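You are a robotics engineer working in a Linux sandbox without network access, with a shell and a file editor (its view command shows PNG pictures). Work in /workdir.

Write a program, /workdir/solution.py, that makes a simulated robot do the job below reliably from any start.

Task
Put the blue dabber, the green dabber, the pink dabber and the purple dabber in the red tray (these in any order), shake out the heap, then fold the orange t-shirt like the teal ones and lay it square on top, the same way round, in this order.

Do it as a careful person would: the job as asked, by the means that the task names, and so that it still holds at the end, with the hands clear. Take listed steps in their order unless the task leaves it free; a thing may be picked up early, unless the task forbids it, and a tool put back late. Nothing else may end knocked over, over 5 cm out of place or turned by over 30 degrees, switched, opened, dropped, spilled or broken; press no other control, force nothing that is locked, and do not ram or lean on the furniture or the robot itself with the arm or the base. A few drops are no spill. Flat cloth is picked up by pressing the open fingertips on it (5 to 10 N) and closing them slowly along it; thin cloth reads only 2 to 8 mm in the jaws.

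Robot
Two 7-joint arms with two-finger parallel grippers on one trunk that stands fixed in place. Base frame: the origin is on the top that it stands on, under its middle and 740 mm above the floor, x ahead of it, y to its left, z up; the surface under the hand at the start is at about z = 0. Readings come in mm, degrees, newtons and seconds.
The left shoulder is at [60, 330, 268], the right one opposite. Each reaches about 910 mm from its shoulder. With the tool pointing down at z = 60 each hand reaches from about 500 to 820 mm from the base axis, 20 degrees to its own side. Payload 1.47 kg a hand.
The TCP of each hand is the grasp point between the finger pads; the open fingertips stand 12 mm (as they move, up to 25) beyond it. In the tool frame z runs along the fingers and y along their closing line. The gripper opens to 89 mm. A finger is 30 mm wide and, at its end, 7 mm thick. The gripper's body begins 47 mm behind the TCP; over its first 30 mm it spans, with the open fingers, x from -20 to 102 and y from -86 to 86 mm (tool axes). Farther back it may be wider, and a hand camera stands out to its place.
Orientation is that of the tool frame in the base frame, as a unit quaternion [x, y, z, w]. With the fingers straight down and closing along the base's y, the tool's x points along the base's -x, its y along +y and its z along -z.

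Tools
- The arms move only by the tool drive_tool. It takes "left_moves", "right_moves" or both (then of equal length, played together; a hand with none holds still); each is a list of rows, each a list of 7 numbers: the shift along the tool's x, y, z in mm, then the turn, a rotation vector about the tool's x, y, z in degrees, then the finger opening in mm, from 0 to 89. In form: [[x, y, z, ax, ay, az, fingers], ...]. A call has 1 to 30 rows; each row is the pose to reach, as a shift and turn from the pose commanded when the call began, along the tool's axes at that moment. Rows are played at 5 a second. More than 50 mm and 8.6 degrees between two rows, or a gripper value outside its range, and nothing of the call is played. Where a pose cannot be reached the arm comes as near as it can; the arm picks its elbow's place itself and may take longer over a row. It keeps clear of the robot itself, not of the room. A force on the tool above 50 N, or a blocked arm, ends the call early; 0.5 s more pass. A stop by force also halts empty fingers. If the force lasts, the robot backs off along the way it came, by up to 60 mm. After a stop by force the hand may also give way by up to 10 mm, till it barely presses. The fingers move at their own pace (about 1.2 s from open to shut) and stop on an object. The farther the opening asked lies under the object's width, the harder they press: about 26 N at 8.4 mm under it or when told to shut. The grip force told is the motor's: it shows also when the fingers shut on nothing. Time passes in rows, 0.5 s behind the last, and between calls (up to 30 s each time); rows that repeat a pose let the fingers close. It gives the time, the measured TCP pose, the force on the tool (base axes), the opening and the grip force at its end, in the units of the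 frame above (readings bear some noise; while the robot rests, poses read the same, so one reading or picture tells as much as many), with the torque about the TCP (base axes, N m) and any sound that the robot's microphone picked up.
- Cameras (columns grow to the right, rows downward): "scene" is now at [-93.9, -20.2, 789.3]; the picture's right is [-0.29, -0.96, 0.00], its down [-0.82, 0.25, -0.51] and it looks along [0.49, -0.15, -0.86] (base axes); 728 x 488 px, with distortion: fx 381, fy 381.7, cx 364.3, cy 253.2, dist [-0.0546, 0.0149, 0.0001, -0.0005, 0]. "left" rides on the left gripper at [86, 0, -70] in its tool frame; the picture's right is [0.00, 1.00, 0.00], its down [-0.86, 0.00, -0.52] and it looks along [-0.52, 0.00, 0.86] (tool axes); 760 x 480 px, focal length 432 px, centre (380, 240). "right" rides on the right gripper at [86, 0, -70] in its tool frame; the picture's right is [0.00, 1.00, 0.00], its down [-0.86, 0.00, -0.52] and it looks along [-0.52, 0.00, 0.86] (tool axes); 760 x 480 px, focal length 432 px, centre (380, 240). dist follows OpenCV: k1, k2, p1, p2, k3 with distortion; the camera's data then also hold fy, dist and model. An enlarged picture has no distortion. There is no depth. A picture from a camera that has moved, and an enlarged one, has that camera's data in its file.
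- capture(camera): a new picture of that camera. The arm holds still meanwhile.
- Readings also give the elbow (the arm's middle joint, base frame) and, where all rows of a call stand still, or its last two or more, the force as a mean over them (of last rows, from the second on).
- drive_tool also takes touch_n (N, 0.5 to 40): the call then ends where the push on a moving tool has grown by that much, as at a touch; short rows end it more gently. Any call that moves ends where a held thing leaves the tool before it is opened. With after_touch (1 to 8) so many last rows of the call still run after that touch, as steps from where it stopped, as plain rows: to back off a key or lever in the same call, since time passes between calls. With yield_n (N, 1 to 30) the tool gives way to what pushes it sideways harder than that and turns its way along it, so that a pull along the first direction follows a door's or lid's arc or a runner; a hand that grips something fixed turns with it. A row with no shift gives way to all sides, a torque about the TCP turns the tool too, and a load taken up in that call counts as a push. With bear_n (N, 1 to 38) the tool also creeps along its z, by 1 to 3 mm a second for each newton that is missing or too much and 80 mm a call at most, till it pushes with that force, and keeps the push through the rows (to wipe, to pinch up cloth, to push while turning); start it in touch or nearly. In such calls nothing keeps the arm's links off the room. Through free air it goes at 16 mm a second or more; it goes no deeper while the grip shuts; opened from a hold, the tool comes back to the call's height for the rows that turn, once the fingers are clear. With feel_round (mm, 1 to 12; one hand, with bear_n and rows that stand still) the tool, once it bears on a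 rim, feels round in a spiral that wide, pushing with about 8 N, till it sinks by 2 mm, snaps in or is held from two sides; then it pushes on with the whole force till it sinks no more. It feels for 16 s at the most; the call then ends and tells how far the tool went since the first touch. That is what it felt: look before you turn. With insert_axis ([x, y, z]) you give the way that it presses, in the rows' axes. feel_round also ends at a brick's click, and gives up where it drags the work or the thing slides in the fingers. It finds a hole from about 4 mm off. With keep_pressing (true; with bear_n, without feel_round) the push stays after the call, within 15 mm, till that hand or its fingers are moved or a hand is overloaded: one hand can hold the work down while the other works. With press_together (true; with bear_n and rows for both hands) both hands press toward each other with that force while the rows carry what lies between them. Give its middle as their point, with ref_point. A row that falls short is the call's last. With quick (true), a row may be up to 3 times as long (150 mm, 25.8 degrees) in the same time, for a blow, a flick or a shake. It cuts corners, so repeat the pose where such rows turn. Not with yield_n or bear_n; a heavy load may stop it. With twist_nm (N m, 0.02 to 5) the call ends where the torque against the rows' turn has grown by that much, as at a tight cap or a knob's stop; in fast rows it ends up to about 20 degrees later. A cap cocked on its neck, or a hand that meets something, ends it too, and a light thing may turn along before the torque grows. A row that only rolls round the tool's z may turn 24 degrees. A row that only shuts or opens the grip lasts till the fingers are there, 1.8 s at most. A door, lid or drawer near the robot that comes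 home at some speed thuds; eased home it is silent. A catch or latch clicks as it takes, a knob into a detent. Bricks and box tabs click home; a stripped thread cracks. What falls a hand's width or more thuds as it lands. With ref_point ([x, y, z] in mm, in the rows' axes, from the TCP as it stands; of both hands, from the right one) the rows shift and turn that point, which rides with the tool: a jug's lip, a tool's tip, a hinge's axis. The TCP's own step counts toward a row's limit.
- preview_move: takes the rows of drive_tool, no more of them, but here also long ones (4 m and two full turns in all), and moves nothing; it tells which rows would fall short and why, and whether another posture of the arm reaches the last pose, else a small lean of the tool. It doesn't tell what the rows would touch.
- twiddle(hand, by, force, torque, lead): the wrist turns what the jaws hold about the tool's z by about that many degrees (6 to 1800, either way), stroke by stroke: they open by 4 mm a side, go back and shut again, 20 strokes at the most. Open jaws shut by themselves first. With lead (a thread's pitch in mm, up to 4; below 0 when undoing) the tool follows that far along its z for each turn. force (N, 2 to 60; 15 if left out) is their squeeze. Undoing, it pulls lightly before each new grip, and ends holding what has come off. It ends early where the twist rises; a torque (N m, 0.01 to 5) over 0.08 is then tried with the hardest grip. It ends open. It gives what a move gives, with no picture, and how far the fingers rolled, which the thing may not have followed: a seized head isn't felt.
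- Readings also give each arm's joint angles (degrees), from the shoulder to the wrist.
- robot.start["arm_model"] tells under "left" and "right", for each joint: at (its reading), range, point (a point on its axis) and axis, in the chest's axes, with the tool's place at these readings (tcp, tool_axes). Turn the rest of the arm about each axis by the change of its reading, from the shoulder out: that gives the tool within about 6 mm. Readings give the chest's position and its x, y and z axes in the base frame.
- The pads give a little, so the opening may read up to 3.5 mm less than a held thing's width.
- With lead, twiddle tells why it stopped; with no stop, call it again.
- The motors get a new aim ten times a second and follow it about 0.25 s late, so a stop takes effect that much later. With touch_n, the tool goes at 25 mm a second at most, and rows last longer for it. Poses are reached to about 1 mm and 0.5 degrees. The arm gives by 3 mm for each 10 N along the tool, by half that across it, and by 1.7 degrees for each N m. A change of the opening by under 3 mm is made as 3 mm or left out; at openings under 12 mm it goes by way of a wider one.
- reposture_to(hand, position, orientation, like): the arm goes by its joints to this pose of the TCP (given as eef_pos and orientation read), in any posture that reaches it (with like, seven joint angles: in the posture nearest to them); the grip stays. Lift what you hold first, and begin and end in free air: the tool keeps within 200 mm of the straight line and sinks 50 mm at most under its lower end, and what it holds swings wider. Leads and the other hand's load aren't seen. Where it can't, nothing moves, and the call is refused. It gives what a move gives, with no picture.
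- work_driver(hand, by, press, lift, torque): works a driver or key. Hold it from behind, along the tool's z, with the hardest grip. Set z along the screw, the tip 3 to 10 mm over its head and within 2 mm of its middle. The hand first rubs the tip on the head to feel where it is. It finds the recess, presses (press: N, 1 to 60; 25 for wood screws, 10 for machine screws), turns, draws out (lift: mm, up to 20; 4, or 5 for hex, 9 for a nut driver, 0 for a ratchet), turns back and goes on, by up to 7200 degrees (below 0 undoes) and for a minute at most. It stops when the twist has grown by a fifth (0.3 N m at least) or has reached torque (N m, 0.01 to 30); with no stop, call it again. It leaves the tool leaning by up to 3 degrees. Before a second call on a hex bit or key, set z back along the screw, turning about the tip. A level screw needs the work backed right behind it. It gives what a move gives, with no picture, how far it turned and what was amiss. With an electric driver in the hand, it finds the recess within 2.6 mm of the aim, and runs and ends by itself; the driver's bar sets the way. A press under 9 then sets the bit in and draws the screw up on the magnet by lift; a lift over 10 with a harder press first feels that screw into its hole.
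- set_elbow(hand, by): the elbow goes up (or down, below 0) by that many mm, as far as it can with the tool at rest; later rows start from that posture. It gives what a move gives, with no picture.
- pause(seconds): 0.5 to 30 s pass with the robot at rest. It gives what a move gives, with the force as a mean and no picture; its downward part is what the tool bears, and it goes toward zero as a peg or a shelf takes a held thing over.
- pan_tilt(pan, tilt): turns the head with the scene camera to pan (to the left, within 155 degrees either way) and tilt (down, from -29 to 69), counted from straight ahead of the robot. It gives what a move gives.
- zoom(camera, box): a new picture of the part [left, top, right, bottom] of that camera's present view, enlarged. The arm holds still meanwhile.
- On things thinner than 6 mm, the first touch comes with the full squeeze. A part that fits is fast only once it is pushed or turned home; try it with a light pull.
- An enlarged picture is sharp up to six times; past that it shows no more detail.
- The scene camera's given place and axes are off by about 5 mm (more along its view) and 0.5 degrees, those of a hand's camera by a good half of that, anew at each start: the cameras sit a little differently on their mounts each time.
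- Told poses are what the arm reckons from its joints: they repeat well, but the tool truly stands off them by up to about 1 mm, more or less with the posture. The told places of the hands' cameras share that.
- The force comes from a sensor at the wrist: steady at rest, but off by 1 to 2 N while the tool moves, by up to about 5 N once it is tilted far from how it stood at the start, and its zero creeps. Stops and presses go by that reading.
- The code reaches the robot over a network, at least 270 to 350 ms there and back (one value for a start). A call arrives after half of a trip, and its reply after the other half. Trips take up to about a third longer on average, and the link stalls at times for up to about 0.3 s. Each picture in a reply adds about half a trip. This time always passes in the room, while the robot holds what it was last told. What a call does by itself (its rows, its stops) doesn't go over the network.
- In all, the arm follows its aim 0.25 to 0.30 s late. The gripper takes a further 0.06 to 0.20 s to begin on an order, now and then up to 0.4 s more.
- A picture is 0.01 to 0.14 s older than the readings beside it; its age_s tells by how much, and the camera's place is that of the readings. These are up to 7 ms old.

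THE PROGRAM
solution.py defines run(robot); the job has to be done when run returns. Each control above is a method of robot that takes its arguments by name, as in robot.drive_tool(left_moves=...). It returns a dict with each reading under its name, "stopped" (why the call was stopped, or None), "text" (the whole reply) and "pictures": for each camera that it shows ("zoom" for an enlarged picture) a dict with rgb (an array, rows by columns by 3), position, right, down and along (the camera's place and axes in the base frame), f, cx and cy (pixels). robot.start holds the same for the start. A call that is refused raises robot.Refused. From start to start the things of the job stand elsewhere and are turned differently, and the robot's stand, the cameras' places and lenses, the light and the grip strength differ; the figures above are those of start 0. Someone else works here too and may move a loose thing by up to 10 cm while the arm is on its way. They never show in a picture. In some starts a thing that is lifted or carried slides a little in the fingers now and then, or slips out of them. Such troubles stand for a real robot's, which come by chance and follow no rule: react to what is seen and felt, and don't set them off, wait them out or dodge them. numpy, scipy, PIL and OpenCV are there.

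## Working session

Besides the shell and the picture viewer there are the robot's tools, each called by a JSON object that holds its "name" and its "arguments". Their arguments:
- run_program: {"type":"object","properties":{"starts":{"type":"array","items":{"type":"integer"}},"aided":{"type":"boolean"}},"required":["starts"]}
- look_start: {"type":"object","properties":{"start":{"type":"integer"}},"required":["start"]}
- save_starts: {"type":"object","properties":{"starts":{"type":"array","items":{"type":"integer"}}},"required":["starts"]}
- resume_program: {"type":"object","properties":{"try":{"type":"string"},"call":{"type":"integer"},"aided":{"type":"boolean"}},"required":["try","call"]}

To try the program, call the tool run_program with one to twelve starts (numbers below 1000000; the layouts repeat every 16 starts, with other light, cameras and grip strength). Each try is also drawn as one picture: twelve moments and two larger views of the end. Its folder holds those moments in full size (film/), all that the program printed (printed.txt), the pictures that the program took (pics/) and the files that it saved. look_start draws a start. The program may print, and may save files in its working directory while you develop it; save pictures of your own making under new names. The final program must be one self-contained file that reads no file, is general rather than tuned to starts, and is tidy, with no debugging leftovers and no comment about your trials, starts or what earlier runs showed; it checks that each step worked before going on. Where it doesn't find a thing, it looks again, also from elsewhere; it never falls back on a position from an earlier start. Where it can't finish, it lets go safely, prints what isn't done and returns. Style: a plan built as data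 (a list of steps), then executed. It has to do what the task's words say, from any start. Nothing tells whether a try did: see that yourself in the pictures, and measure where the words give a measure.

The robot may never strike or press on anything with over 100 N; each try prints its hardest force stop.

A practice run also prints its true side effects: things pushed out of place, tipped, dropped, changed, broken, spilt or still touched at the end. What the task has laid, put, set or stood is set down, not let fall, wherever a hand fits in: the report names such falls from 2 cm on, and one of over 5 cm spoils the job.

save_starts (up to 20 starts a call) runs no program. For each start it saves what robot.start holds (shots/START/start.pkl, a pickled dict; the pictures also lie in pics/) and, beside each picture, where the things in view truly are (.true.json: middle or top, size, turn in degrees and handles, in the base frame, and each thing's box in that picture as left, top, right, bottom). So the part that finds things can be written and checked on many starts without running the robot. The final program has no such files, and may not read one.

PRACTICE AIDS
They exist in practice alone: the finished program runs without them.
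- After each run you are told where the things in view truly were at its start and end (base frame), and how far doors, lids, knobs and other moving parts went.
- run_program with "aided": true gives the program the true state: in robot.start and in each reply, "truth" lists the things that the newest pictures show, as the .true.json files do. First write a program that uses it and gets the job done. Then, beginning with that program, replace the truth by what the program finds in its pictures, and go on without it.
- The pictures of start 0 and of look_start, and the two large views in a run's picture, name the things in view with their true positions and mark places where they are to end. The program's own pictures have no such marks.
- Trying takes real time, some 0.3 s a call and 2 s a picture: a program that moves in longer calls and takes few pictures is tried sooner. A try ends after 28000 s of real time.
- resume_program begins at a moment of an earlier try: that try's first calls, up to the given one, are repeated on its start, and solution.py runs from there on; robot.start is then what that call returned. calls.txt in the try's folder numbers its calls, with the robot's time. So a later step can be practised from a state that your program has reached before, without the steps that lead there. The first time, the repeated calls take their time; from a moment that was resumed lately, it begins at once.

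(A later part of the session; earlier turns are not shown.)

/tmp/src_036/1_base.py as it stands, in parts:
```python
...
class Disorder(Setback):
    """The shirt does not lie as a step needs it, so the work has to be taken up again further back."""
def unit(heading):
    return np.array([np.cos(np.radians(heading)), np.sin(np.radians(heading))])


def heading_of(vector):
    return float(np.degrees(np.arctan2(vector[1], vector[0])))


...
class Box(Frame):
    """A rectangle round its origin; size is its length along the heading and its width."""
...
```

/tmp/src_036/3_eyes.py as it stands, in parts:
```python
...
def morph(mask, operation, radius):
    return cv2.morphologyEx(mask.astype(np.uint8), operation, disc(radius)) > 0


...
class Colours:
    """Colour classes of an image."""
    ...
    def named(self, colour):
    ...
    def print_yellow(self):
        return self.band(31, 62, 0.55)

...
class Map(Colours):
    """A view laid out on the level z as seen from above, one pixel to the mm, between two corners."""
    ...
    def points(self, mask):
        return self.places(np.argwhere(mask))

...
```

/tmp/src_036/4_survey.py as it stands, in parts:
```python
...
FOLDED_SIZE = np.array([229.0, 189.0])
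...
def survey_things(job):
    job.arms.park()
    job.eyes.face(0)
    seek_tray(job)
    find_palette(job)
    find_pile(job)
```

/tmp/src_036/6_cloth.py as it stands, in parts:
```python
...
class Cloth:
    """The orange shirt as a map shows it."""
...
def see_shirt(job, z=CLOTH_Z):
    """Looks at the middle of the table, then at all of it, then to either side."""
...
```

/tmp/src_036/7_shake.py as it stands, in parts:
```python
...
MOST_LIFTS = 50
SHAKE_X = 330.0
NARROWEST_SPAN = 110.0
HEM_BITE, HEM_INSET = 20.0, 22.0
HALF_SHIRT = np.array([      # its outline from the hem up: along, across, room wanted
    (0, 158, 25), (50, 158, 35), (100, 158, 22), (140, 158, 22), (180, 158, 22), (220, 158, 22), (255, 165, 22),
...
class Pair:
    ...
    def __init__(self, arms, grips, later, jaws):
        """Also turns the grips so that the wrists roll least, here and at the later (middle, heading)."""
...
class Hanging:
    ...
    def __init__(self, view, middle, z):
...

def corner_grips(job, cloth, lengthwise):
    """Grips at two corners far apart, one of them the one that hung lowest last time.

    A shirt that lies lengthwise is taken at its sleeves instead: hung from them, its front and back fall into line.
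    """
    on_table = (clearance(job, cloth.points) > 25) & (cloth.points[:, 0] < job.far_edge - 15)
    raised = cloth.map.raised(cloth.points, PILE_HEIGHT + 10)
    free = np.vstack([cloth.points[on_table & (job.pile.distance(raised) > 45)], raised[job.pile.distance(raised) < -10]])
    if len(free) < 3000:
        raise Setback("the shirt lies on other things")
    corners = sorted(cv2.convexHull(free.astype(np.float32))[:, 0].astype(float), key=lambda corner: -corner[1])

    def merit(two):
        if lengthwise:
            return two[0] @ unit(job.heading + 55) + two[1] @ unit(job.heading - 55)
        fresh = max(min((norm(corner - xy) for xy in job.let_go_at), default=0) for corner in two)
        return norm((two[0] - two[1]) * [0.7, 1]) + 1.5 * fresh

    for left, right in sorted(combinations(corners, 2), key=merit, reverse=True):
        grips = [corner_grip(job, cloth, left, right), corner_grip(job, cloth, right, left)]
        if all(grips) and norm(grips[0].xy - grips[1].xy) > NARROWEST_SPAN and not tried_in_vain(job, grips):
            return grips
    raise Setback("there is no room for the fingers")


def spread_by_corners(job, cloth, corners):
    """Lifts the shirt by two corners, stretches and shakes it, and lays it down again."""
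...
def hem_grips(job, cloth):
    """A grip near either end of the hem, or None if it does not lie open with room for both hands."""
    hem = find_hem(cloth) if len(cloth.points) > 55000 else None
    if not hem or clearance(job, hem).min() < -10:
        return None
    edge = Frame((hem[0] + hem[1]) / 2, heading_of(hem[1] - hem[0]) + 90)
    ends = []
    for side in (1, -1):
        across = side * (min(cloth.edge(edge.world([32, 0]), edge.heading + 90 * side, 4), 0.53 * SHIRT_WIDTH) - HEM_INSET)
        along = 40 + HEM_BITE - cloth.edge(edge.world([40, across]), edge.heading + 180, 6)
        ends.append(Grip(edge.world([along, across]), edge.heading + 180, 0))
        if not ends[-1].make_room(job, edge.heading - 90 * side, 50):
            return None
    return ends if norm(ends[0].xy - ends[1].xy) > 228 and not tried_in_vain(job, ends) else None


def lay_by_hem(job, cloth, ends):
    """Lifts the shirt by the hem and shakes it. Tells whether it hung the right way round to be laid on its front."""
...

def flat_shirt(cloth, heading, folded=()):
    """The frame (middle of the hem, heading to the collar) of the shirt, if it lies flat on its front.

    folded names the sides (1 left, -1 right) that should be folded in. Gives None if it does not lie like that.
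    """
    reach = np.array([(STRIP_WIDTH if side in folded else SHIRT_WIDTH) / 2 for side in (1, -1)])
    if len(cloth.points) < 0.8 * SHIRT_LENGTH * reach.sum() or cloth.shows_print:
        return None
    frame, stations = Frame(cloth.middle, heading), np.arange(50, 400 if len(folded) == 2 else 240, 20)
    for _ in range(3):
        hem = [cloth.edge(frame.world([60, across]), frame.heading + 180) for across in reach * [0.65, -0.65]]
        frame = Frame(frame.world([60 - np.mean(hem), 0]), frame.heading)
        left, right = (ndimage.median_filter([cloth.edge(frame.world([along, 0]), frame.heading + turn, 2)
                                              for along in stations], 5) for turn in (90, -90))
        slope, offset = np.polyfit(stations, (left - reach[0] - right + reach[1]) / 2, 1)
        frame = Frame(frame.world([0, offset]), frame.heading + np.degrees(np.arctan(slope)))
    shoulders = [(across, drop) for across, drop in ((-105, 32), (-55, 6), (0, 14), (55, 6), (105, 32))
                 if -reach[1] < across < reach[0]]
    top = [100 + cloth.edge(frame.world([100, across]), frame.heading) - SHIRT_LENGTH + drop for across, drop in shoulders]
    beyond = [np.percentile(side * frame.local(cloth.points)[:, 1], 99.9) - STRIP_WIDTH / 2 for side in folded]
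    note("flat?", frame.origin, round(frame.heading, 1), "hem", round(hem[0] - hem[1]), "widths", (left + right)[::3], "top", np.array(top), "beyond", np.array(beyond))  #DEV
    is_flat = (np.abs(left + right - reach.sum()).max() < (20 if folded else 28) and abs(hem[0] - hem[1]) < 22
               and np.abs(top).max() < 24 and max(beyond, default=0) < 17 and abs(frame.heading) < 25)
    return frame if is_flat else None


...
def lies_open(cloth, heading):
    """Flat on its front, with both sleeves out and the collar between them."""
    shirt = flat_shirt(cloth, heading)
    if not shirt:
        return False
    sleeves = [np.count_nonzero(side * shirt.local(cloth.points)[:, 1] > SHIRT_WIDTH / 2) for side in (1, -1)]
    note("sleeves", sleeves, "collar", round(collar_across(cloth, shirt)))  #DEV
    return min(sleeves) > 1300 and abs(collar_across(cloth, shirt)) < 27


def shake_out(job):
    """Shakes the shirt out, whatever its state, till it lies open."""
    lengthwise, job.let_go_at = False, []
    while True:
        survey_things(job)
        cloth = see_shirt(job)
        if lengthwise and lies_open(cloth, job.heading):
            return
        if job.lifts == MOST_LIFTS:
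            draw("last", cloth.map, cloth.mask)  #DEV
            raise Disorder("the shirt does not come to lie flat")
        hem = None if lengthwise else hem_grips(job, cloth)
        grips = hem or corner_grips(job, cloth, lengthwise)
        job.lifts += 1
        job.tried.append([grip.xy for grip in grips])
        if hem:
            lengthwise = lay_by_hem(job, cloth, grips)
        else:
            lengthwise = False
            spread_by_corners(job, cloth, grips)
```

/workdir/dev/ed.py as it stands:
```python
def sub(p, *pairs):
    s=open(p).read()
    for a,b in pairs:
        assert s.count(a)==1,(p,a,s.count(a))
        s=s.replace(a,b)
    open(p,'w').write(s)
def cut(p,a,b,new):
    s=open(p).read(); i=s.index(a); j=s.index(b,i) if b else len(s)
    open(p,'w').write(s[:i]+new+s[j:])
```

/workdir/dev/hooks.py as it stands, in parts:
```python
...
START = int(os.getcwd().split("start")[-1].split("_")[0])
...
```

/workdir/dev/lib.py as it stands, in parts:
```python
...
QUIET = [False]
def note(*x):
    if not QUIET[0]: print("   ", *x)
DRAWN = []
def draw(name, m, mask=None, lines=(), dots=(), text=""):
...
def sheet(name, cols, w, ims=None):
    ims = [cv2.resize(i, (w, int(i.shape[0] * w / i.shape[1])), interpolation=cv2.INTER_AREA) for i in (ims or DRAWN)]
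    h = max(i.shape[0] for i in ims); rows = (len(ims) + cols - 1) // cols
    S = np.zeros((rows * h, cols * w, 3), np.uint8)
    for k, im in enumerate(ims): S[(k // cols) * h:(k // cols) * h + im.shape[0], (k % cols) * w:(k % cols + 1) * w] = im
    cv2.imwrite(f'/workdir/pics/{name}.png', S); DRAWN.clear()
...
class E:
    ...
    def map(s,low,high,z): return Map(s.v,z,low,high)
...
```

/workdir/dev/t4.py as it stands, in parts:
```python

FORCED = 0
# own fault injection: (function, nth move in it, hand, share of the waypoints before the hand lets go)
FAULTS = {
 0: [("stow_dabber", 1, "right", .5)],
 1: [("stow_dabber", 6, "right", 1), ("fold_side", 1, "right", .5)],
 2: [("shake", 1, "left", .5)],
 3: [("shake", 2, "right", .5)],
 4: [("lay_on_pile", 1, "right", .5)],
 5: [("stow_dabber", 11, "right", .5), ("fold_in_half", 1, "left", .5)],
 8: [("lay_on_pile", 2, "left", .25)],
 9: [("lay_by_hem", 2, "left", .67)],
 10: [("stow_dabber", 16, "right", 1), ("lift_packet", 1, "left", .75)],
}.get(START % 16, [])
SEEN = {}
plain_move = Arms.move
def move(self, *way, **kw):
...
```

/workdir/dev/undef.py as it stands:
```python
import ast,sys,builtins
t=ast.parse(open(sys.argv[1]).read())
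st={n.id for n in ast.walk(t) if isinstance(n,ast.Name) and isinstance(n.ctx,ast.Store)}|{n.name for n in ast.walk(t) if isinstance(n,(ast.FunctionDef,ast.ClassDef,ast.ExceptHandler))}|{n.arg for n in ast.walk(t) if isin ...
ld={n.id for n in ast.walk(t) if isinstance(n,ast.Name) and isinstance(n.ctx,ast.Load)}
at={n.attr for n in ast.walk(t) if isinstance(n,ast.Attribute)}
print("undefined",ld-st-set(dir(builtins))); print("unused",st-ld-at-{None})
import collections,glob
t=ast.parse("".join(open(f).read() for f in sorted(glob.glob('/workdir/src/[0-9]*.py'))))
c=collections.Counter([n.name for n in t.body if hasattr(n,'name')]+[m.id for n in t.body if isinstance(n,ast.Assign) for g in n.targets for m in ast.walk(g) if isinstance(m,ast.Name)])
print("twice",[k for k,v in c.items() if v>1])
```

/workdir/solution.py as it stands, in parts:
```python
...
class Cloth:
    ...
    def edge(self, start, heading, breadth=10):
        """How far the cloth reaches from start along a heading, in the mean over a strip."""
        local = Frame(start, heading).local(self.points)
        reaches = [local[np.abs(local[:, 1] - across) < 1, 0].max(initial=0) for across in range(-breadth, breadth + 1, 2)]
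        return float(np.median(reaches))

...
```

```bash
cd /workdir; cat > /tmp/e2.py <<'EOF'
exec(open('/workdir/dev/ed.py').read())
K = '/workdir/src/7_shake.py'
sub(K, ("def flat_shirt(cloth, heading, folded=()):", "def flat_shirt(cloth, heading, folded=(), tolerance=28):"),
 ('''    is_flat = (np.abs(left + right - reach.sum()).max() < (20 if folded else 28) and abs(hem[0] - hem[1]) < 22
               and np.abs(top).max() < 24 and max(beyond, default=0) < 17 and abs(frame.heading) < 25)
    return frame if is_flat else None
''', '''    misfit = np.abs([*(left + right - reach.sum()), hem[0] - hem[1], *top]).max()
    return frame if misfit < tolerance and max(beyond, default=0) < 17 and abs(frame.heading) < 25 else None
'''),
 ("    shirt = flat_shirt(cloth, heading)\n", "    shirt = flat_shirt(cloth, heading, tolerance=20)\n"),
 ('''def corner_grips(job, cloth, lengthwise):
    """Grips at two corners far apart, one of them the one that hung lowest last time.

    A shirt that lies lengthwise is taken at its sleeves instead: hung from them, its front and back fall into line.
    """
''', '''def print_heading(cloth):
    """The heading from hem to collar as the print tells it, a yellow duck on blue water. None if it is hidden."""
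    duck, water = (cloth.map.points(morph(colour & cloth.mask, cv2.MORPH_OPEN, 3))
                   for colour in (cloth.map.print_yellow(), cloth.map.named("blue")))
    if min(len(duck), len(water)) < 700:
        return None
    heading = heading_of(np.linalg.eigh(np.cov(water.T))[1][:, 0])
    return heading if (duck.mean(0) - water.mean(0)) @ unit(heading) > 0 else heading + 180


def corner_grips(job, cloth, to_collar):
    """Grips at the sleeves if the heading to the collar is known: hung from them, front and back fall into line.

    Otherwise at two corners far apart, one of them the one that hung lowest last time.
    """
'''),
 ('''        if lengthwise:
            return two[0] @ unit(job.heading + 55) + two[1] @ unit(job.heading - 55)
''', '''        if to_collar is not None:
            return 0.6 * (two[0] + two[1]) @ unit(to_collar) + abs((two[0] - two[1]) @ unit(to_collar + 90))
'''))
cut(K, "def shake_out", None, '''def shake_out(job):
    """Shakes the shirt out, whatever its state, till it lies open: by its corners till the hem shows, then by that."""
    laid = by_sleeves = False
    job.let_go_at = []
    while True:
        survey_things(job)
        cloth = see_shirt(job)
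        if laid and lies_open(cloth, job.heading):
            return
        if job.lifts == MOST_LIFTS:
            draw("last", cloth.map, cloth.mask)  #DEV
            raise Disorder("the shirt does not come to lie flat")
        if laid:
            hem, to_collar = None, job.heading
        else:
            hem, to_collar = hem_grips(job, cloth), None if by_sleeves else print_heading(cloth)
        grips = hem or corner_grips(job, cloth, to_collar)
        job.lifts += 1
        job.tried.append([grip.xy for grip in grips])
        note("lift", job.lifts, "hem" if hem else to_collar)  #DEV
        if hem:
            laid, by_sleeves = lay_by_hem(job, cloth, grips), False
        else:
            spread_by_corners(job, cloth, grips)
            laid, by_sleeves = False, to_collar is not None
''')
EOF
python3 /tmp/e2.py; cat > dev/q15.py <<'EOF'
exec(open('/workdir/dev/lib.py').read())
QUIET[0] = True
def fake(path):
    m = Map.__new__(Map); rgb = np.ascontiguousarray(cv2.imread(path)[..., ::-1])
    Colours.__init__(m, rgb); m.low = np.array([30., -340]); m.high = m.low + rgb.shape[:2]; m.z = 4; m.eye = np.array([-94, -20, 789.])
    return m
class J: pass
job = J(); job.pile = Box(np.array([475., 651]), -21, FOLDED_SIZE); job.tray = None; job.palette = None; job.far_edge = 700; job.tried = []; job.let_go_at = []
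n = 0
for p in sorted(glob.glob('/workdir/runs/03[2-5]*/d*_corners.png')):
    m = fake(p)
    if m.rgb.shape[1] != 680: continue
    c = Cloth(m); h = print_heading(c); n += 1
    if h is None: continue
    g = corner_grips(job, c, h)
    c.map.rgb = cv2.line(c.map.rgb, *[tuple(int(v) for v in (m.high - x.xy)[::-1]) for x in g], (0, 0, 255), 4)
    draw("", c.map, None, [], [], p[14:-12])
print(n, len(DRAWN)); sheet("a", 9, 200, DRAWN[:54])
EOF
python3 dev/q15.py
```

```text
226 33
```

View /workdir/pics/a.png

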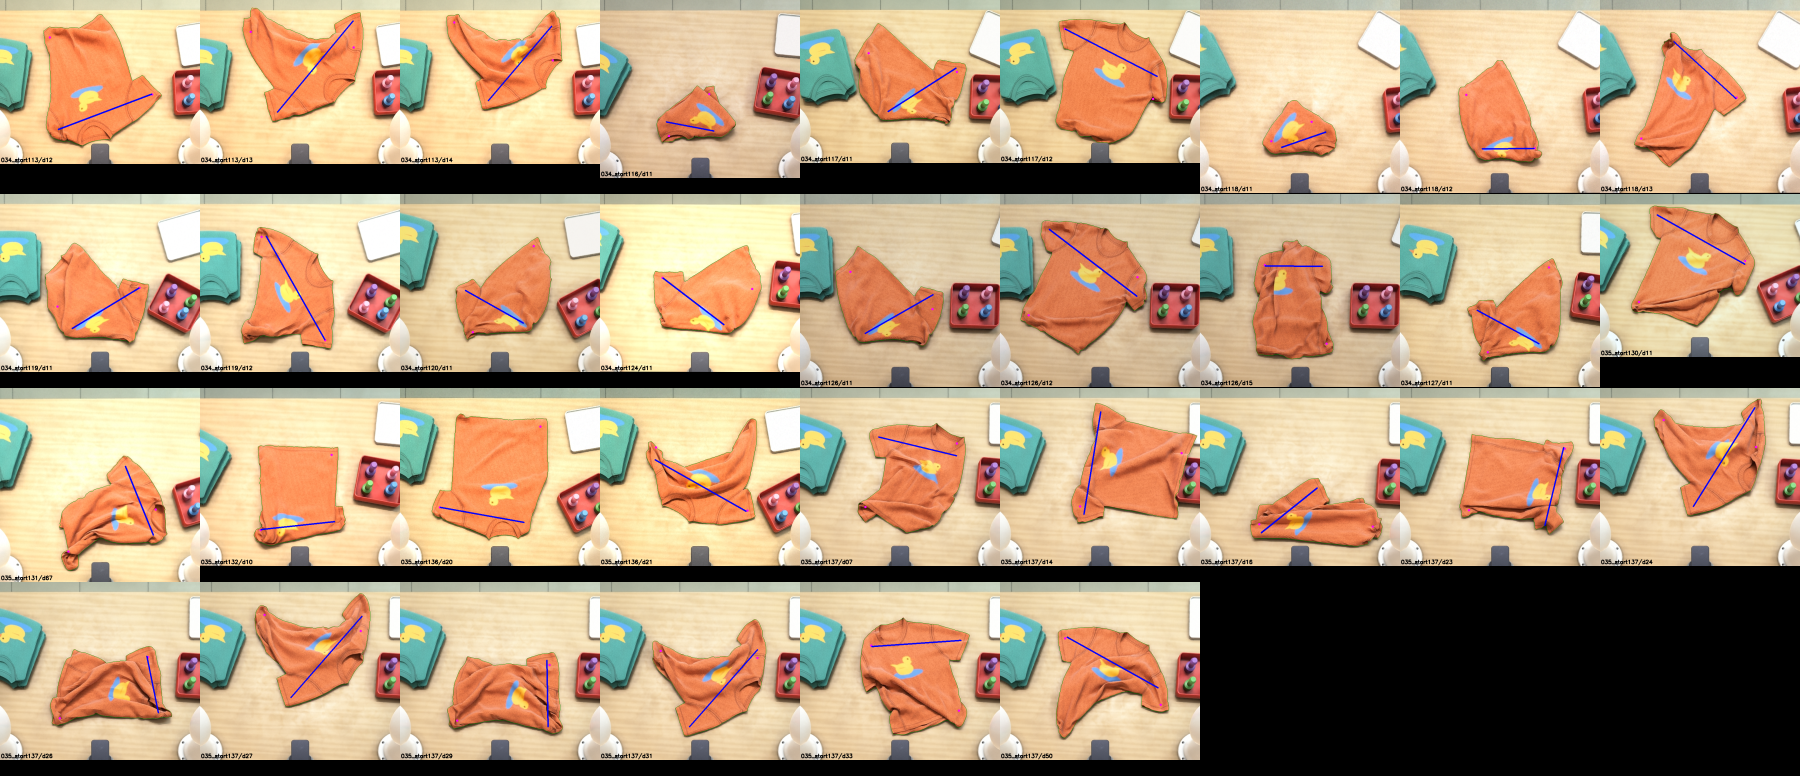

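```bash
cd /workdir; python3 - <<'EOF'
exec(open('/workdir/dev/ed.py').read())
K = '/workdir/src/7_shake.py'
sub(K, ('''    """The heading from hem to collar as the print tells it, a yellow duck on blue water. None if it is hidden."""''',
 '''    """The heading from hem to collar by the print, a yellow duck on blue water, if the shirt lies open round it."""'''),
 ("    if min(len(duck), len(water)) < 700:", "    if min(len(duck), len(water)) < 700 or len(cloth.points) < SPREAD_AREA:"),
 ('''    return heading if (duck.mean(0) - water.mean(0)) @ unit(heading) > 0 else heading + 180
''', '''    heading += 180 * ((duck.mean(0) - water.mean(0)) @ unit(heading) < 0)
    return heading if cloth.edge(water.mean(0), heading) > 85 else None
'''), ("len(cloth.points) > 55000", "len(cloth.points) > SPREAD_AREA"),
 ("NARROWEST_SPAN = 110.0\n", "NARROWEST_SPAN = 110.0\nSPREAD_AREA = 55000         # a shirt that covers fewer square mm is still a heap\n"))
sub('/workdir/dev/t4.py', ("FORCED = 0\n", "FORCED = int(START % 16 in (6, 13))\nMOST_LIFTS = 16\nFRESH_STARTS = 2\n"))
cut('/workdir/dev/t4.py', "FAULTS = {", "SEEN = {}", '''FAULTS = {
 0: [("stow_dabber", 1, "right", 1), ("fold_side", 4, "left", .5)],
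 2: [("shake", 1, "left", .5)],
 3: [("shake", 2, "right", .5)],
 7: [("stow_dabber", 6, "right", 1), ("fold_side", 1, "right", .5)],
 5: [("fold_in_half", 1, "left", .5)],
 8: [("lay_on_pile", 2, "left", .25)],
 9: [("lay_by_hem", 2, "left", .67)],
 10: [("stow_dabber", 16, "right", 1), ("lift_packet", 1, "left", .75)],
 11: [("lay_on_pile", 1, "right", .5)],
 15: [("stow_dabber", 11, "right", 1), ("spread_by_corners", 1, "right", .5)],
}.get(START % 16, [])
''')
EOF
python3 dev/q15.py; ./build.sh dev/t4.py; python3 dev/undef.py solution.py
```

```text
226 24
undefined set()
unused {'_', 'run', '__getattr__'}
twice []
```

{"name": "run_program", "arguments": {"starts": [144,146,147,149,150,151,152,153,154,155,157,159], "aided": true}}

```text
start 144: the program ran to its end; ended at 620 s after 322 calls; force stops 0; side effects: dabber blue was dropped, not set down; dabber was let fall 6 cm into its place; picture: runs/037_start144/film.png
truly, at the start (base frame, mm): dabber middle [461.0, -480.0, 31.0], turned -93.0 degrees; red tray top [264.0, -322.0, 4.0], turned 93.0 degrees; dabber middle [465.0, -400.0, 31.0], turned -93.0 degrees; dabber middle [389.0, -476.0, 31.0], turned -93.0 degrees; dabber middle [393.0, -396.0, 31.0], turned -93.0 degrees; orange t-shirt middle [305.0, -37.0, 33.0], its own corners (two of the hem, then the upper outer ends) [[231.0, -35.0, 2.0], [295.0, -30.0, 2.0], [346.0, -134.0, 1.0], [248.0, 41.0, 1.0]], the middle of its top edge [394.0, -54.0, 2.0], 20% lying open; white palette middle [427.0, -438.0, 5.0], turned 87.0 degrees; red tray middle [264.0, -322.0, 15.0], turned 93.0 degrees; grey shirt tray middle [98.0, -604.0, 43.0], turned 88.0 degrees
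truly, at the end (base frame, mm): dabber middle [248.0, -294.0, 19.0], turned -114.0 degrees; red tray top [264.0, -322.0, 4.0], turned 93.0 degrees; dabber middle [234.0, -360.0, 31.0], turned -93.0 degrees; dabber middle [290.0, -286.0, 31.0], turned -59.0 degrees; dabber middle [294.0, -357.0, 31.0], turned -88.0 degrees; orange t-shirt middle [372.0, 321.0, 56.0], its own corners (two of the hem, then the upper outer ends) [[340.0, 226.0, 44.0], [256.0, 324.0, 50.0], [345.0, 278.0, 71.0], [320.0, 289.0, 59.0]], the middle of its top edge [268.0, 277.0, 43.0], 28% lying open; folded teal t-shirt middle [365.0, 316.0, 31.0], turned 118.0 degrees; white palette middle [427.0, -438.0, 5.0], turned 87.0 degrees; folded teal t-shirt middle [359.0, 311.0, 10.0], turned 116.0 degrees; red tray middle [264.0, -322.0, 15.0], turned 93.0 degrees
put the blue dabber in the red tray: the blue dabber slipped out of the fingers
fold in the right side: the fingers do not hold the cloth
fold in the right side: the shirt does not lie straight and flat
Done.

start 146: the program ran to its end; ended at 515 s after 267 calls; force stops 0; side effects: none; picture: runs/037_start146/film.png
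truly, at the start (base frame, mm): dabber middle [411.0, -395.0, 31.0], turned 112.0 degrees; red tray top [241.0, -291.0, 4.0], turned 114.0 degrees; dabber middle [441.0, -470.0, 31.0], turned 112.0 degrees; dabber middle [478.0, -369.0, 31.0], turned 112.0 degrees; dabber middle [507.0, -443.0, 31.0], turned 112.0 degrees; orange t-shirt middle [305.0, 13.0, 33.0], its own corners (two of the hem, then the upper outer ends) [[231.0, 15.0, 2.0], [295.0, 20.0, 2.0], [346.0, -84.0, 1.0], [248.0, 91.0, 1.0]], the middle of its top edge [394.0, -4.0, 2.0], 20% lying open; white palette middle [459.0, -419.0, 5.0], turned -68.0 degrees; red tray middle [241.0, -291.0, 15.0], turned 114.0 degrees; grey shirt tray middle [136.0, -561.0, 43.0], turned 89.0 degrees
truly, at the end (base frame, mm): dabber middle [196.0, -269.0, 31.0], turned 146.0 degrees; red tray top [241.0, -291.0, 4.0], turned 114.0 degrees; dabber middle [225.0, -335.0, 31.0], turned 130.0 degrees; dabber middle [252.0, -244.0, 31.0], turned 141.0 degrees; dabber middle [279.0, -310.0, 31.0], turned 131.0 degrees; orange t-shirt middle [390.0, 358.0, 54.0], its own corners (two of the hem, then the upper outer ends) [[277.0, 359.0, 49.0], [319.0, 447.0, 46.0], [347.0, 348.0, 55.0], [390.0, 410.0, 51.0]], the middle of its top edge [291.0, 409.0, 43.0], 28% lying open; folded teal t-shirt middle [381.0, 364.0, 31.0], turned 62.0 degrees; folded teal t-shirt middle [372.0, 360.0, 10.0], turned 60.0 degrees; white palette middle [459.0, -419.0, 5.0], turned -68.0 degrees; red tray middle [241.0, -291.0, 15.0], turned 114.0 degrees; grey shirt tray middle [136.0, -561.0, 43.0], turned 89.0 degrees
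shake out the heap and lay the shirt flat: the fingers do not hold the cloth
Done.

start 147: the program ran to its end; ended at 624 s after 325 calls; force stops 0; side effects: none; picture: runs/037_start147/film.png
truly, at the start (base frame, mm): dabber middle [572.0, -489.0, 31.0], turned -117.0 degrees; red tray top [303.0, -338.0, 4.0], turned 107.0 degrees; dabber middle [608.0, -418.0, 31.0], turned -117.0 degrees; dabber middle [508.0, -457.0, 31.0], turned -117.0 degrees; dabber middle [544.0, -385.0, 31.0], turned -117.0 degrees; orange t-shirt middle [405.0, -37.0, 33.0], its own corners (two of the hem, then the upper outer ends) [[331.0, -35.0, 2.0], [395.0, -30.0, 2.0], [446.0, -134.0, 1.0], [348.0, 41.0, 1.0]], the middle of its top edge [494.0, -54.0, 2.0], 20% lying open; white palette middle [558.0, -437.0, 5.0], turned 63.0 degrees; grey shirt tray middle [220.0, -600.0, 43.0], turned 88.0 degrees; red tray middle [303.0, -338.0, 15.0], turned 107.0 degrees
truly, at the end (base frame, mm): dabber middle [264.0, -313.0, 31.0], turned -95.0 degrees; red tray top [303.0, -338.0, 4.0], turned 107.0 degrees; dabber middle [284.0, -372.0, 31.0], turned -119.0 degrees; dabber middle [322.0, -297.0, 31.0], turned -93.0 degrees; dabber middle [342.0, -356.0, 31.0], turned -116.0 degrees; orange t-shirt middle [486.0, 347.0, 55.0], its own corners (two of the hem, then the upper outer ends) [[386.0, 343.0, 52.0], [402.0, 429.0, 49.0], [449.0, 310.0, 72.0], [439.0, 385.0, 51.0]], the middle of its top edge [385.0, 393.0, 47.0], 27% lying open; folded teal t-shirt middle [475.0, 351.0, 31.0], turned 69.0 degrees; folded teal t-shirt middle [466.0, 348.0, 10.0], turned 66.0 degrees; red tray middle [303.0, -338.0, 15.0], turned 107.0 degrees; white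 palette middle [558.0, -437.0, 5.0], turned 63.0 degrees; grey shirt tray middle [220.0, -600.0, 43.0], turned 88.0 degrees
shake out the heap and lay the shirt flat: the fingers do not hold the cloth
Done.

start 149: the program ran to its end; ended at 803 s after 420 calls; force stops 0; side effects: none; picture: runs/037_start149/film.png
truly, at the start (base frame, mm): dabber middle [403.0, -346.0, 31.0], turned 157.0 degrees; red tray top [249.0, -317.0, 4.0], turned 88.0 degrees; dabber middle [477.0, -377.0, 31.0], turned 157.0 degrees; dabber middle [431.0, -279.0, 31.0], turned 157.0 degrees; dabber middle [505.0, -311.0, 31.0], turned 157.0 degrees; orange t-shirt middle [295.0, -53.0, 33.0], its own corners (two of the hem, then the upper outer ends) [[369.0, -55.0, 2.0], [305.0, -60.0, 2.0], [254.0, 44.0, 1.0], [352.0, -131.0, 1.0]], the middle of its top edge [206.0, -36.0, 2.0], 20% lying open; white palette middle [454.0, -328.0, 5.0], turned -23.0 degrees; red tray middle [249.0, -317.0, 15.0], turned 88.0 degrees; folded teal t-shirt middle [349.0, 259.0, 31.0], turned 102.0 degrees; folded teal t-shirt middle [338.0, 247.0, 10.0], turned 100.0 degrees
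truly, at the end (base frame, mm): dabber middle [217.0, -349.0, 31.0], turned 152.0 degrees; red tray top [249.0, -317.0, 4.0], turned 88.0 degrees; dabber middle [219.0, -277.0, 31.0], turned -179.0 degrees; dabber middle [276.0, -351.0, 31.0], turned 143.0 degrees; dabber middle [279.0, -278.0, 31.0], turned 167.0 degrees; orange t-shirt middle [358.0, 263.0, 57.0], its own corners (two of the hem, then the upper outer ends) [[285.0, 183.0, 44.0], [250.0, 306.0, 52.0], [317.0, 271.0, 66.0], [313.0, 252.0, 73.0]], the middle of its top edge [241.0, 253.0, 43.0], 27% lying open; white palette middle [454.0, -328.0, 5.0], turned -23.0 degrees; folded teal t-shirt middle [349.0, 259.0, 31.0], turned 102.0 degrees; folded teal t-shirt middle [338.0, 247.0, 10.0], turned 100.0 degrees; red tray middle [249.0, -317.0, 15.0], turned 88.0 degrees
fold the shirt in half: the fingers do not hold the cloth
fold the shirt in half: the shirt does not lie straight and flat
Done.

start 150: the program ran to its end; ended at 818 s after 407 calls; force stops 0; side effects: none; picture: runs/037_start150/film.png
truly, at the start (base frame, mm): dabber middle [543.0, -245.0, 31.0], turned 59.0 degrees; red tray top [314.0, -367.0, 4.0], turned 97.0 degrees; dabber middle [503.0, -314.0, 31.0], turned 59.0 degrees; dabber middle [605.0, -282.0, 31.0], turned 59.0 degrees; dabber middle [564.0, -351.0, 31.0], turned 59.0 degrees; orange t-shirt middle [395.0, -53.0, 33.0], its own corners (two of the hem, then the upper outer ends) [[469.0, -55.0, 2.0], [405.0, -60.0, 2.0], [354.0, 44.0, 1.0], [452.0, -131.0, 1.0]], the middle of its top edge [306.0, -36.0, 2.0], 20% lying open; red tray middle [314.0, -367.0, 15.0], turned 97.0 degrees; white palette middle [554.0, -298.0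, 5.0], turned -121.0 degrees; grey shirt tray middle [206.0, -610.0, 43.0], turned 89.0 degrees
truly, at the end (base frame, mm): dabber middle [273.0, -333.0, 31.0], turned 48.0 degrees; red tray top [314.0, -367.0, 4.0], turned 97.0 degrees; dabber middle [283.0, -404.0, 31.0], turned 39.0 degrees; dabber middle [331.0, -326.0, 31.0], turned 55.0 degrees; dabber middle [342.0, -396.0, 31.0], turned 48.0 degrees; orange t-shirt middle [450.0, 345.0, 56.0], its own corners (two of the hem, then the upper outer ends) [[389.0, 252.0, 43.0], [346.0, 350.0, 43.0], [428.0, 298.0, 61.0], [415.0, 350.0, 49.0]], the middle of its top edge [340.0, 295.0, 44.0], 29% lying open; folded teal t-shirt middle [449.0, 339.0, 31.0], turned 116.0 degrees; folded teal t-shirt middle [441.0, 334.0, 10.0], turned 113.0 degrees; red tray middle [314.0, -367.0, 15.0], turned 97.0 degrees; white palette middle [554.0, -298.0, 5.0], turned -121.0 degrees; grey shirt tray middle [206.0, -610.0, 43.0], turned 89.0 degrees
see that it lies square on the pile: forced
shake out the heap and lay the shirt flat: stopped in row 12 (left hand): the arm was blocked (upper arm on something outside); the commanded pose is now the measured one
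Done.

start 151: the program ran to its end; ended at 784 s after 401 calls; force stops 0; side effects: dabber green was dropped, not set down; dabber was let fall 8 cm into its place; picture: runs/037_start151/film.png
truly, at the start (base frame, mm): dabber middle [543.0, -319.0, 31.0], turned -74.0 degrees; red tray top [259.0, -260.0, 4.0], turned 62.0 degrees; dabber middle [521.0, -242.0, 31.0], turned -74.0 degrees; dabber middle [474.0, -339.0, 31.0], turned -74.0 degrees; dabber middle [452.0, -262.0, 31.0], turned -74.0 degrees; orange t-shirt middle [355.0, 13.0, 33.0], its own corners (two of the hem, then the upper outer ends) [[281.0, 15.0, 2.0], [345.0, 20.0, 2.0], [396.0, -84.0, 1.0], [298.0, 91.0, 1.0]], the middle of its top edge [444.0, -4.0, 2.0], 20% lying open; white palette middle [497.0, -290.0, 5.0], turned 106.0 degrees; red tray middle [259.0, -260.0, 15.0], turned 62.0 degrees; folded teal t-shirt middle [381.0, 295.0, 31.0], turned 89.0 degrees; folded teal t-shirt middle [371.0, 294.0, 10.0], turned 86.0 degrees; grey shirt tray middle [127.0, -553.0, 43.0], turned 89.0 degrees
truly, at the end (base frame, mm): dabber middle [216.0, -273.0, 31.0], turned -56.0 degrees; red tray top [259.0, -260.0, 4.0], turned 62.0 degrees; dabber middle [301.0, -279.0, 19.0], turned -40.0 degrees; dabber middle [240.0, -181.0, 30.0], turned -35.0 degrees; dabber middle [302.0, -238.0, 31.0], turned -63.0 degrees; orange t-shirt middle [393.0, 296.0, 55.0], its own corners (two of the hem, then the upper outer ends) [[302.0, 251.0, 58.0], [302.0, 327.0, 49.0], [360.0, 250.0, 59.0], [350.0, 334.0, 53.0]], the middle of its top edge [275.0, 306.0, 43.0], 28% lying open; folded teal t-shirt middle [381.0, 295.0, 31.0], turned 89.0 degrees; folded teal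 t-shirt middle [371.0, 294.0, 10.0], turned 86.0 degrees; white palette middle [501.0, -288.0, 5.0], turned 103.0 degrees; red tray middle [259.0, -260.0, 15.0], turned 62.0 degrees; grey shirt tray middle [127.0, -553.0, 43.0], turned 89.0 degrees
put the green dabber in the red tray: the green dabber slipped out of the fingers
put the green dabber in the red tray: the fingers met something beside the green dabber
fold in the left side: the fingers do not hold the cloth
fold in the left side: the shirt does not lie straight and flat
Done.

start 152: the program ran to its end; ended at 1052 s after 530 calls; force stops 0; side effects: none; picture: runs/037_start152/film.png
truly, at the start (base frame, mm): dabber middle [543.0, -341.0, 31.0], turned -80.0 degrees; red tray top [240.0, -292.0, 4.0], turned 118.0 degrees; dabber middle [529.0, -263.0, 31.0], turned -80.0 degrees; dabber middle [472.0, -354.0, 31.0], turned -80.0 degrees; dabber middle [458.0, -275.0, 31.0], turned -80.0 degrees; orange t-shirt middle [345.0, -3.0, 33.0], its own corners (two of the hem, then the upper outer ends) [[419.0, -5.0, 2.0], [355.0, -10.0, 2.0], [304.0, 94.0, 1.0], [402.0, -81.0, 1.0]], the middle of its top edge [256.0, 14.0, 2.0], 20% lying open; white palette middle [500.0, -308.0, 5.0], turned 100.0 degrees; red tray middle [240.0, -292.0, 15.0], turned 118.0 degrees; grey shirt tray middle [160.0, -560.0, 43.0], turned 92.0 degrees
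truly, at the end (base frame, mm): dabber middle [195.0, -270.0, 31.0], turned -55.0 degrees; red tray top [241.0, -292.0, 4.0], turned 118.0 degrees; dabber middle [229.0, -335.0, 31.0], turned -90.0 degrees; dabber middle [248.0, -243.0, 31.0], turned -52.0 degrees; dabber middle [281.0, -308.0, 31.0], turned -82.0 degrees; orange t-shirt middle [442.0, 327.0, 55.0], its own corners (two of the hem, then the upper outer ends) [[343.0, 314.0, 48.0], [363.0, 394.0, 46.0], [389.0, 315.0, 70.0], [385.0, 346.0, 56.0]], the middle of its top edge [329.0, 371.0, 43.0], 28% lying open; folded teal t-shirt middle [436.0, 324.0, 31.0], turned 74.0 degrees; folded teal t-shirt middle [426.0, 323.0, 10.0], turned 72.0 degrees; white palette middle [500.0, -308.0, 5.0], turned 100.0 degrees; red tray middle [241.0, -292.0, 15.0], turned 118.0 degrees; grey shirt tray middle [160.0, -560.0, 43.0], turned 92.0 degrees
see that it lies square on the pile: the shirt is not folded neatly
Done.

start 153: the program ran to its end; ended at 764 s after 500 calls; force stops 0; side effects: none; picture: runs/037_start153/film.png
truly, at the start (base frame, mm): dabber middle [550.0, -425.0, 31.0], turned -91.0 degrees; red tray top [312.0, -340.0, 4.0], turned 85.0 degrees; dabber middle [551.0, -345.0, 31.0], turned -91.0 degrees; dabber middle [478.0, -424.0, 31.0], turned -91.0 degrees; dabber middle [479.0, -344.0, 31.0], turned -91.0 degrees; orange t-shirt middle [355.0, -37.0, 33.0], its own corners (two of the hem, then the upper outer ends) [[281.0, -35.0, 2.0], [345.0, -30.0, 2.0], [396.0, -134.0, 1.0], [298.0, 41.0, 1.0]], the middle of its top edge [444.0, -54.0, 2.0], 20% lying open; red tray middle [312.0, -340.0, 15.0], turned 85.0 degrees; white palette middle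 [515.0, -384.0, 5.0], turned 89.0 degrees; grey shirt tray middle [135.0, -608.0, 43.0], turned 88.0 degrees
truly, at the end (base frame, mm): dabber middle [275.0, -370.0, 31.0], turned -91.0 degrees; red tray top [312.0, -340.0, 4.0], turned 85.0 degrees; dabber middle [282.0, -299.0, 31.0], turned -81.0 degrees; dabber middle [350.0, -378.0, 31.0], turned -88.0 degrees; dabber middle [341.0, -303.0, 31.0], turned -84.0 degrees; orange t-shirt middle [345.0, 6.0, 9.0], its own corners (two of the hem, then the upper outer ends) [[148.0, -174.0, 2.0], [460.0, -225.0, 12.0], [521.0, 111.0, 2.0], [164.0, 156.0, 3.0]], the middle of its top edge [351.0, 32.0, 2.0], 73% lying open; white palette middle [515.0, -384.0, 5.0], turned 89.0 degrees; red tray middle [312.0, -340.0, 15.0], turned 85.0 degrees; grey shirt tray middle [135.0, -608.0, 43.0], turned 88.0 degrees
shake out the heap and lay the shirt flat: the fingers do not hold the cloth
shake out the heap and lay the shirt flat: the right arm finds no way
while letting go: the right arm finds no way
shake out the heap and lay the shirt flat: the right arm finds no way
while letting go: the right arm finds no way
shake out the heap and lay the shirt flat: the right arm finds no way
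while letting go: the right arm finds no way
shake out the heap and lay the shirt flat: the right arm finds no way
while letting go: the right arm finds no way
shake out the heap and lay the shirt flat: the right arm finds no way
while letting go: the right arm finds no way
shake out the heap and lay the shirt flat: the right arm finds no way
while letting go: the right arm finds no way
shake out the heap and lay the shirt flat: the right arm finds no way
while letting go: the right arm finds no way
shake out the heap and lay the shirt flat: the right arm finds no way
while letting go: the right arm finds no way
shake out the heap and lay the shirt flat: the right arm finds no way
while letting go: the right arm finds no way
shake out the heap and lay the shirt flat: the right arm finds no way
while letting go: the right arm finds no way
shake out the heap and lay the shirt flat: the right arm finds no way
while letting go: the right arm finds no way
Not done: shake out the heap and lay the shirt flat; fold in the left side; fold in the right side; fold the shirt in half; lay it on the teal pile; see that it lies square on the pile; see that the dabbers are still in the tray

start 154: the program ran to its end; ended at 860 s after 456 calls; force stops 0; side effects: dabber purple was dropped, not set down; dabber was let fall 6 cm into its place; picture: runs/037_start154/film.png
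truly, at the start (base frame, mm): dabber middle [517.0, -429.0, 31.0], turned -93.0 degrees; red tray top [241.0, -314.0, 4.0], turned 89.0 degrees; dabber middle [521.0, -349.0, 31.0], turned -93.0 degrees; dabber middle [445.0, -425.0, 31.0], turned -93.0 degrees; dabber middle [449.0, -345.0, 31.0], turned -93.0 degrees; orange t-shirt middle [355.0, -37.0, 33.0], its own corners (two of the hem, then the upper outer ends) [[281.0, -35.0, 2.0], [345.0, -30.0, 2.0], [396.0, -134.0, 1.0], [298.0, 41.0, 1.0]], the middle of its top edge [444.0, -54.0, 2.0], 20% lying open; white palette middle [483.0, -387.0, 5.0], turned 87.0 degrees; red tray middle [241.0, -314.0, 15.0], turned 89.0 degrees
truly, at the end (base frame, mm): dabber middle [205.0, -351.0, 31.0], turned -89.0 degrees; red tray top [241.0, -314.0, 4.0], turned 89.0 degrees; dabber middle [208.0, -280.0, 31.0], turned -72.0 degrees; dabber middle [266.0, -351.0, 31.0], turned -85.0 degrees; dabber middle [267.0, -281.0, 31.0], turned -79.0 degrees; orange t-shirt middle [413.0, 335.0, 54.0], its own corners (two of the hem, then the upper outer ends) [[316.0, 284.0, 47.0], [301.0, 366.0, 48.0], [396.0, 276.0, 61.0], [373.0, 376.0, 54.0]], the middle of its top edge [301.0, 327.0, 45.0], 27% lying open; folded teal t-shirt middle [406.0, 333.0, 31.0], turned 97.0 degrees; folded teal t-shirt middle [395.0, 323.0, 10.0], turned 95.0 degrees; white palette middle [483.0, -387.0, 5.0], turned 87.0 degrees; red tray middle [241.0, -314.0, 15.0], turned 89.0 degrees
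put the purple dabber in the red tray: the purple dabber slipped out of the fingers
lay it on the teal pile: the fingers do not hold the cloth
lay it on the teal pile: the shirt is not folded neatly
Done.

start 155: the program ran to its end; ended at 748 s after 388 calls; force stops 0; side effects: none; picture: runs/037_start155/film.png
truly, at the start (base frame, mm): dabber middle [501.0, -314.0, 31.0], turned 85.0 degrees; red tray top [321.0, -301.0, 4.0], turned 94.0 degrees; dabber middle [494.0, -394.0, 31.0], turned 85.0 degrees; dabber middle [572.0, -320.0, 31.0], turned 85.0 degrees; dabber middle [565.0, -400.0, 31.0], turned 85.0 degrees; orange t-shirt middle [395.0, -3.0, 33.0], its own corners (two of the hem, then the upper outer ends) [[469.0, -5.0, 2.0], [405.0, -10.0, 2.0], [354.0, 94.0, 1.0], [452.0, -81.0, 1.0]], the middle of its top edge [306.0, 14.0, 2.0], 20% lying open; red tray middle [321.0, -301.0, 15.0], turned 94.0 degrees; white palette middle [533.0, -357.0, 5.0], turned -95.0 degrees; grey shirt tray middle [222.0, -553.0, 43.0], turned 90.0 degrees
truly, at the end (base frame, mm): dabber middle [289.0, -340.0, 31.0], turned 81.0 degrees; red tray top [321.0, -301.0, 4.0], turned 94.0 degrees; dabber middle [285.0, -269.0, 31.0], turned 108.0 degrees; dabber middle [348.0, -336.0, 31.0], turned 83.0 degrees; dabber middle [345.0, -269.0, 31.0], turned 105.0 degrees; orange t-shirt middle [491.0, 370.0, 54.0], its own corners (two of the hem, then the upper outer ends) [[383.0, 312.0, 54.0], [402.0, 413.0, 58.0], [441.0, 351.0, 51.0], [486.0, 408.0, 56.0]], the middle of its top edge [377.0, 385.0, 43.0], 28% lying open; folded teal t-shirt middle [490.0, 364.0, 31.0], turned 84.0 degrees; folded teal t-shirt middle [480.0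, 367.0, 10.0], turned 81.0 degrees; white palette middle [533.0, -357.0, 5.0], turned -95.0 degrees; red tray middle [321.0, -301.0, 15.0], turned 94.0 degrees; grey shirt tray middle [222.0, -553.0, 43.0], turned 90.0 degrees
lay it on the teal pile: the fingers do not hold the cloth
lay it on the teal pile: the shirt is not folded neatly
Done.

start 157: the program ran to its end; ended at 1012 s after 528 calls; force stops 0; side effects: none; picture: runs/037_start157/film.png
truly, at the start (base frame, mm): dabber middle [470.0, -263.0, 31.0], turned 94.0 degrees; red tray top [253.0, -316.0, 4.0], turned 107.0 degrees; dabber middle [475.0, -343.0, 31.0], turned 94.0 degrees; dabber middle [542.0, -259.0, 31.0], turned 94.0 degrees; dabber middle [547.0, -338.0, 31.0], turned 94.0 degrees; orange t-shirt middle [355.0, 13.0, 33.0], its own corners (two of the hem, then the upper outer ends) [[281.0, 15.0, 2.0], [345.0, 20.0, 2.0], [396.0, -84.0, 1.0], [298.0, 91.0, 1.0]], the middle of its top edge [444.0, -4.0, 2.0], 20% lying open; white palette middle [508.0, -301.0, 5.0], turned -86.0 degrees; red tray middle [253.0, -316.0, 15.0], turned 107.0 degrees; grey shirt tray middle [158.0, -559.0, 43.0], turned 89.0 degrees
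truly, at the end (base frame, mm): dabber middle [216.0, -288.0, 31.0], turned 99.0 degrees; red tray top [253.0, -316.0, 4.0], turned 107.0 degrees; dabber middle [238.0, -358.0, 31.0], turned 87.0 degrees; dabber middle [272.0, -271.0, 31.0], turned 101.0 degrees; dabber middle [293.0, -340.0, 31.0], turned 90.0 degrees; orange t-shirt middle [474.0, 315.0, 55.0], its own corners (two of the hem, then the upper outer ends) [[367.0, 262.0, 44.0], [374.0, 346.0, 53.0], [450.0, 273.0, 61.0], [440.0, 340.0, 48.0]], the middle of its top edge [359.0, 329.0, 46.0], 28% lying open; folded teal t-shirt middle [466.0, 313.0, 31.0], turned 91.0 degrees; folded teal t-shirt middle [456.0, 308.0, 10.0], turned 89.0 degrees; white palette middle [508.0, -301.0, 5.0], turned -86.0 degrees; red tray middle [253.0, -316.0, 15.0], turned 107.0 degrees; grey shirt tray middle [158.0, -559.0, 43.0], turned 89.0 degrees
see that it lies square on the pile: forced
Done.

start 159: the program ran to its end; ended at 513 s after 375 calls; force stops 0; side effects: dabber pink was dropped, not set down; dabber was let fall 7 cm into its place; picture: runs/037_start159/film.png
truly, at the start (base frame, mm): dabber middle [592.0, -397.0, 31.0], turned -91.0 degrees; red tray top [329.0, -324.0, 4.0], turned 81.0 degrees; dabber middle [594.0, -317.0, 31.0], turned -91.0 degrees; dabber middle [520.0, -395.0, 31.0], turned -91.0 degrees; dabber middle [522.0, -315.0, 31.0], turned -91.0 degrees; orange t-shirt middle [405.0, -37.0, 33.0], its own corners (two of the hem, then the upper outer ends) [[331.0, -35.0, 2.0], [395.0, -30.0, 2.0], [446.0, -134.0, 1.0], [348.0, 41.0, 1.0]], the middle of its top edge [494.0, -54.0, 2.0], 20% lying open; red tray middle [329.0, -324.0, 15.0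], turned 81.0 degrees; grey shirt tray middle [202.0, -613.0, 43.0], turned 88.0 degrees; white palette middle [557.0, -356.0, 5.0], turned 89.0 degrees; folded teal t-shirt middle [439.0, 258.0, 31.0], turned 75.0 degrees; folded teal t-shirt middle [430.0, 258.0, 10.0], turned 72.0 degrees
truly, at the end (base frame, mm): dabber middle [290.0, -353.0, 31.0], turned -90.0 degrees; red tray top [329.0, -324.0, 4.0], turned 81.0 degrees; dabber middle [300.0, -280.0, 31.0], turned -87.0 degrees; dabber middle [348.0, -363.0, 31.0], turned -88.0 degrees; dabber middle [361.0, -292.0, 31.0], turned -86.0 degrees; orange t-shirt middle [346.0, -9.0, 7.0], its own corners (two of the hem, then the upper outer ends) [[154.0, -187.0, 2.0], [464.0, -246.0, 4.0], [520.0, 95.0, 25.0], [157.0, 145.0, 16.0]], the middle of its top edge [358.0, 17.0, 2.0], 76% lying open; red tray middle [329.0, -324.0, 15.0], turned 81.0 degrees; white palette middle [557.0, -356.0, 5.0], turned 89.0 degrees; grey shirt tray middle [202.0, -613.0, 43.0], turned 88.0 degrees
put the pink dabber in the red tray: the pink dabber slipped out of the fingers
shake out the heap and lay the shirt flat: the fingers do not hold the cloth
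shake out the heap and lay the shirt flat: the right arm finds no way
while letting go: the right arm finds no way
shake out the heap and lay the shirt flat: the right arm finds no way
while letting go: the right arm finds no way
shake out the heap and lay the shirt flat: the right arm finds no way
while letting go: the right arm finds no way
shake out the heap and lay the shirt flat: the right arm finds no way
while letting go: the right arm finds no way
shake out the heap and lay the shirt flat: the right arm finds no way
while letting go: the right arm finds no way
shake out the heap and lay the shirt flat: the right arm finds no way
while letting go: the right arm finds no way
shake out the heap and lay the shirt flat: the right arm finds no way
while letting go: the right arm finds no way
shake out the heap and lay the shirt flat: the right arm finds no way
while letting go: the right arm finds no way
shake out the heap and lay the shirt flat: the right arm finds no way
while letting go: the right arm finds no way
shake out the heap and lay the shirt flat: the right arm finds no way
while letting go: the right arm finds no way
shake out the heap and lay the shirt flat: the right arm finds no way
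while letting go: the right arm finds no way
Not done: shake out the heap and lay the shirt flat; fold in the left side; fold in the right side; fold the shirt in half; lay it on the teal pile; see that it lies square on the pile; see that the dabbers are still in the tray
```

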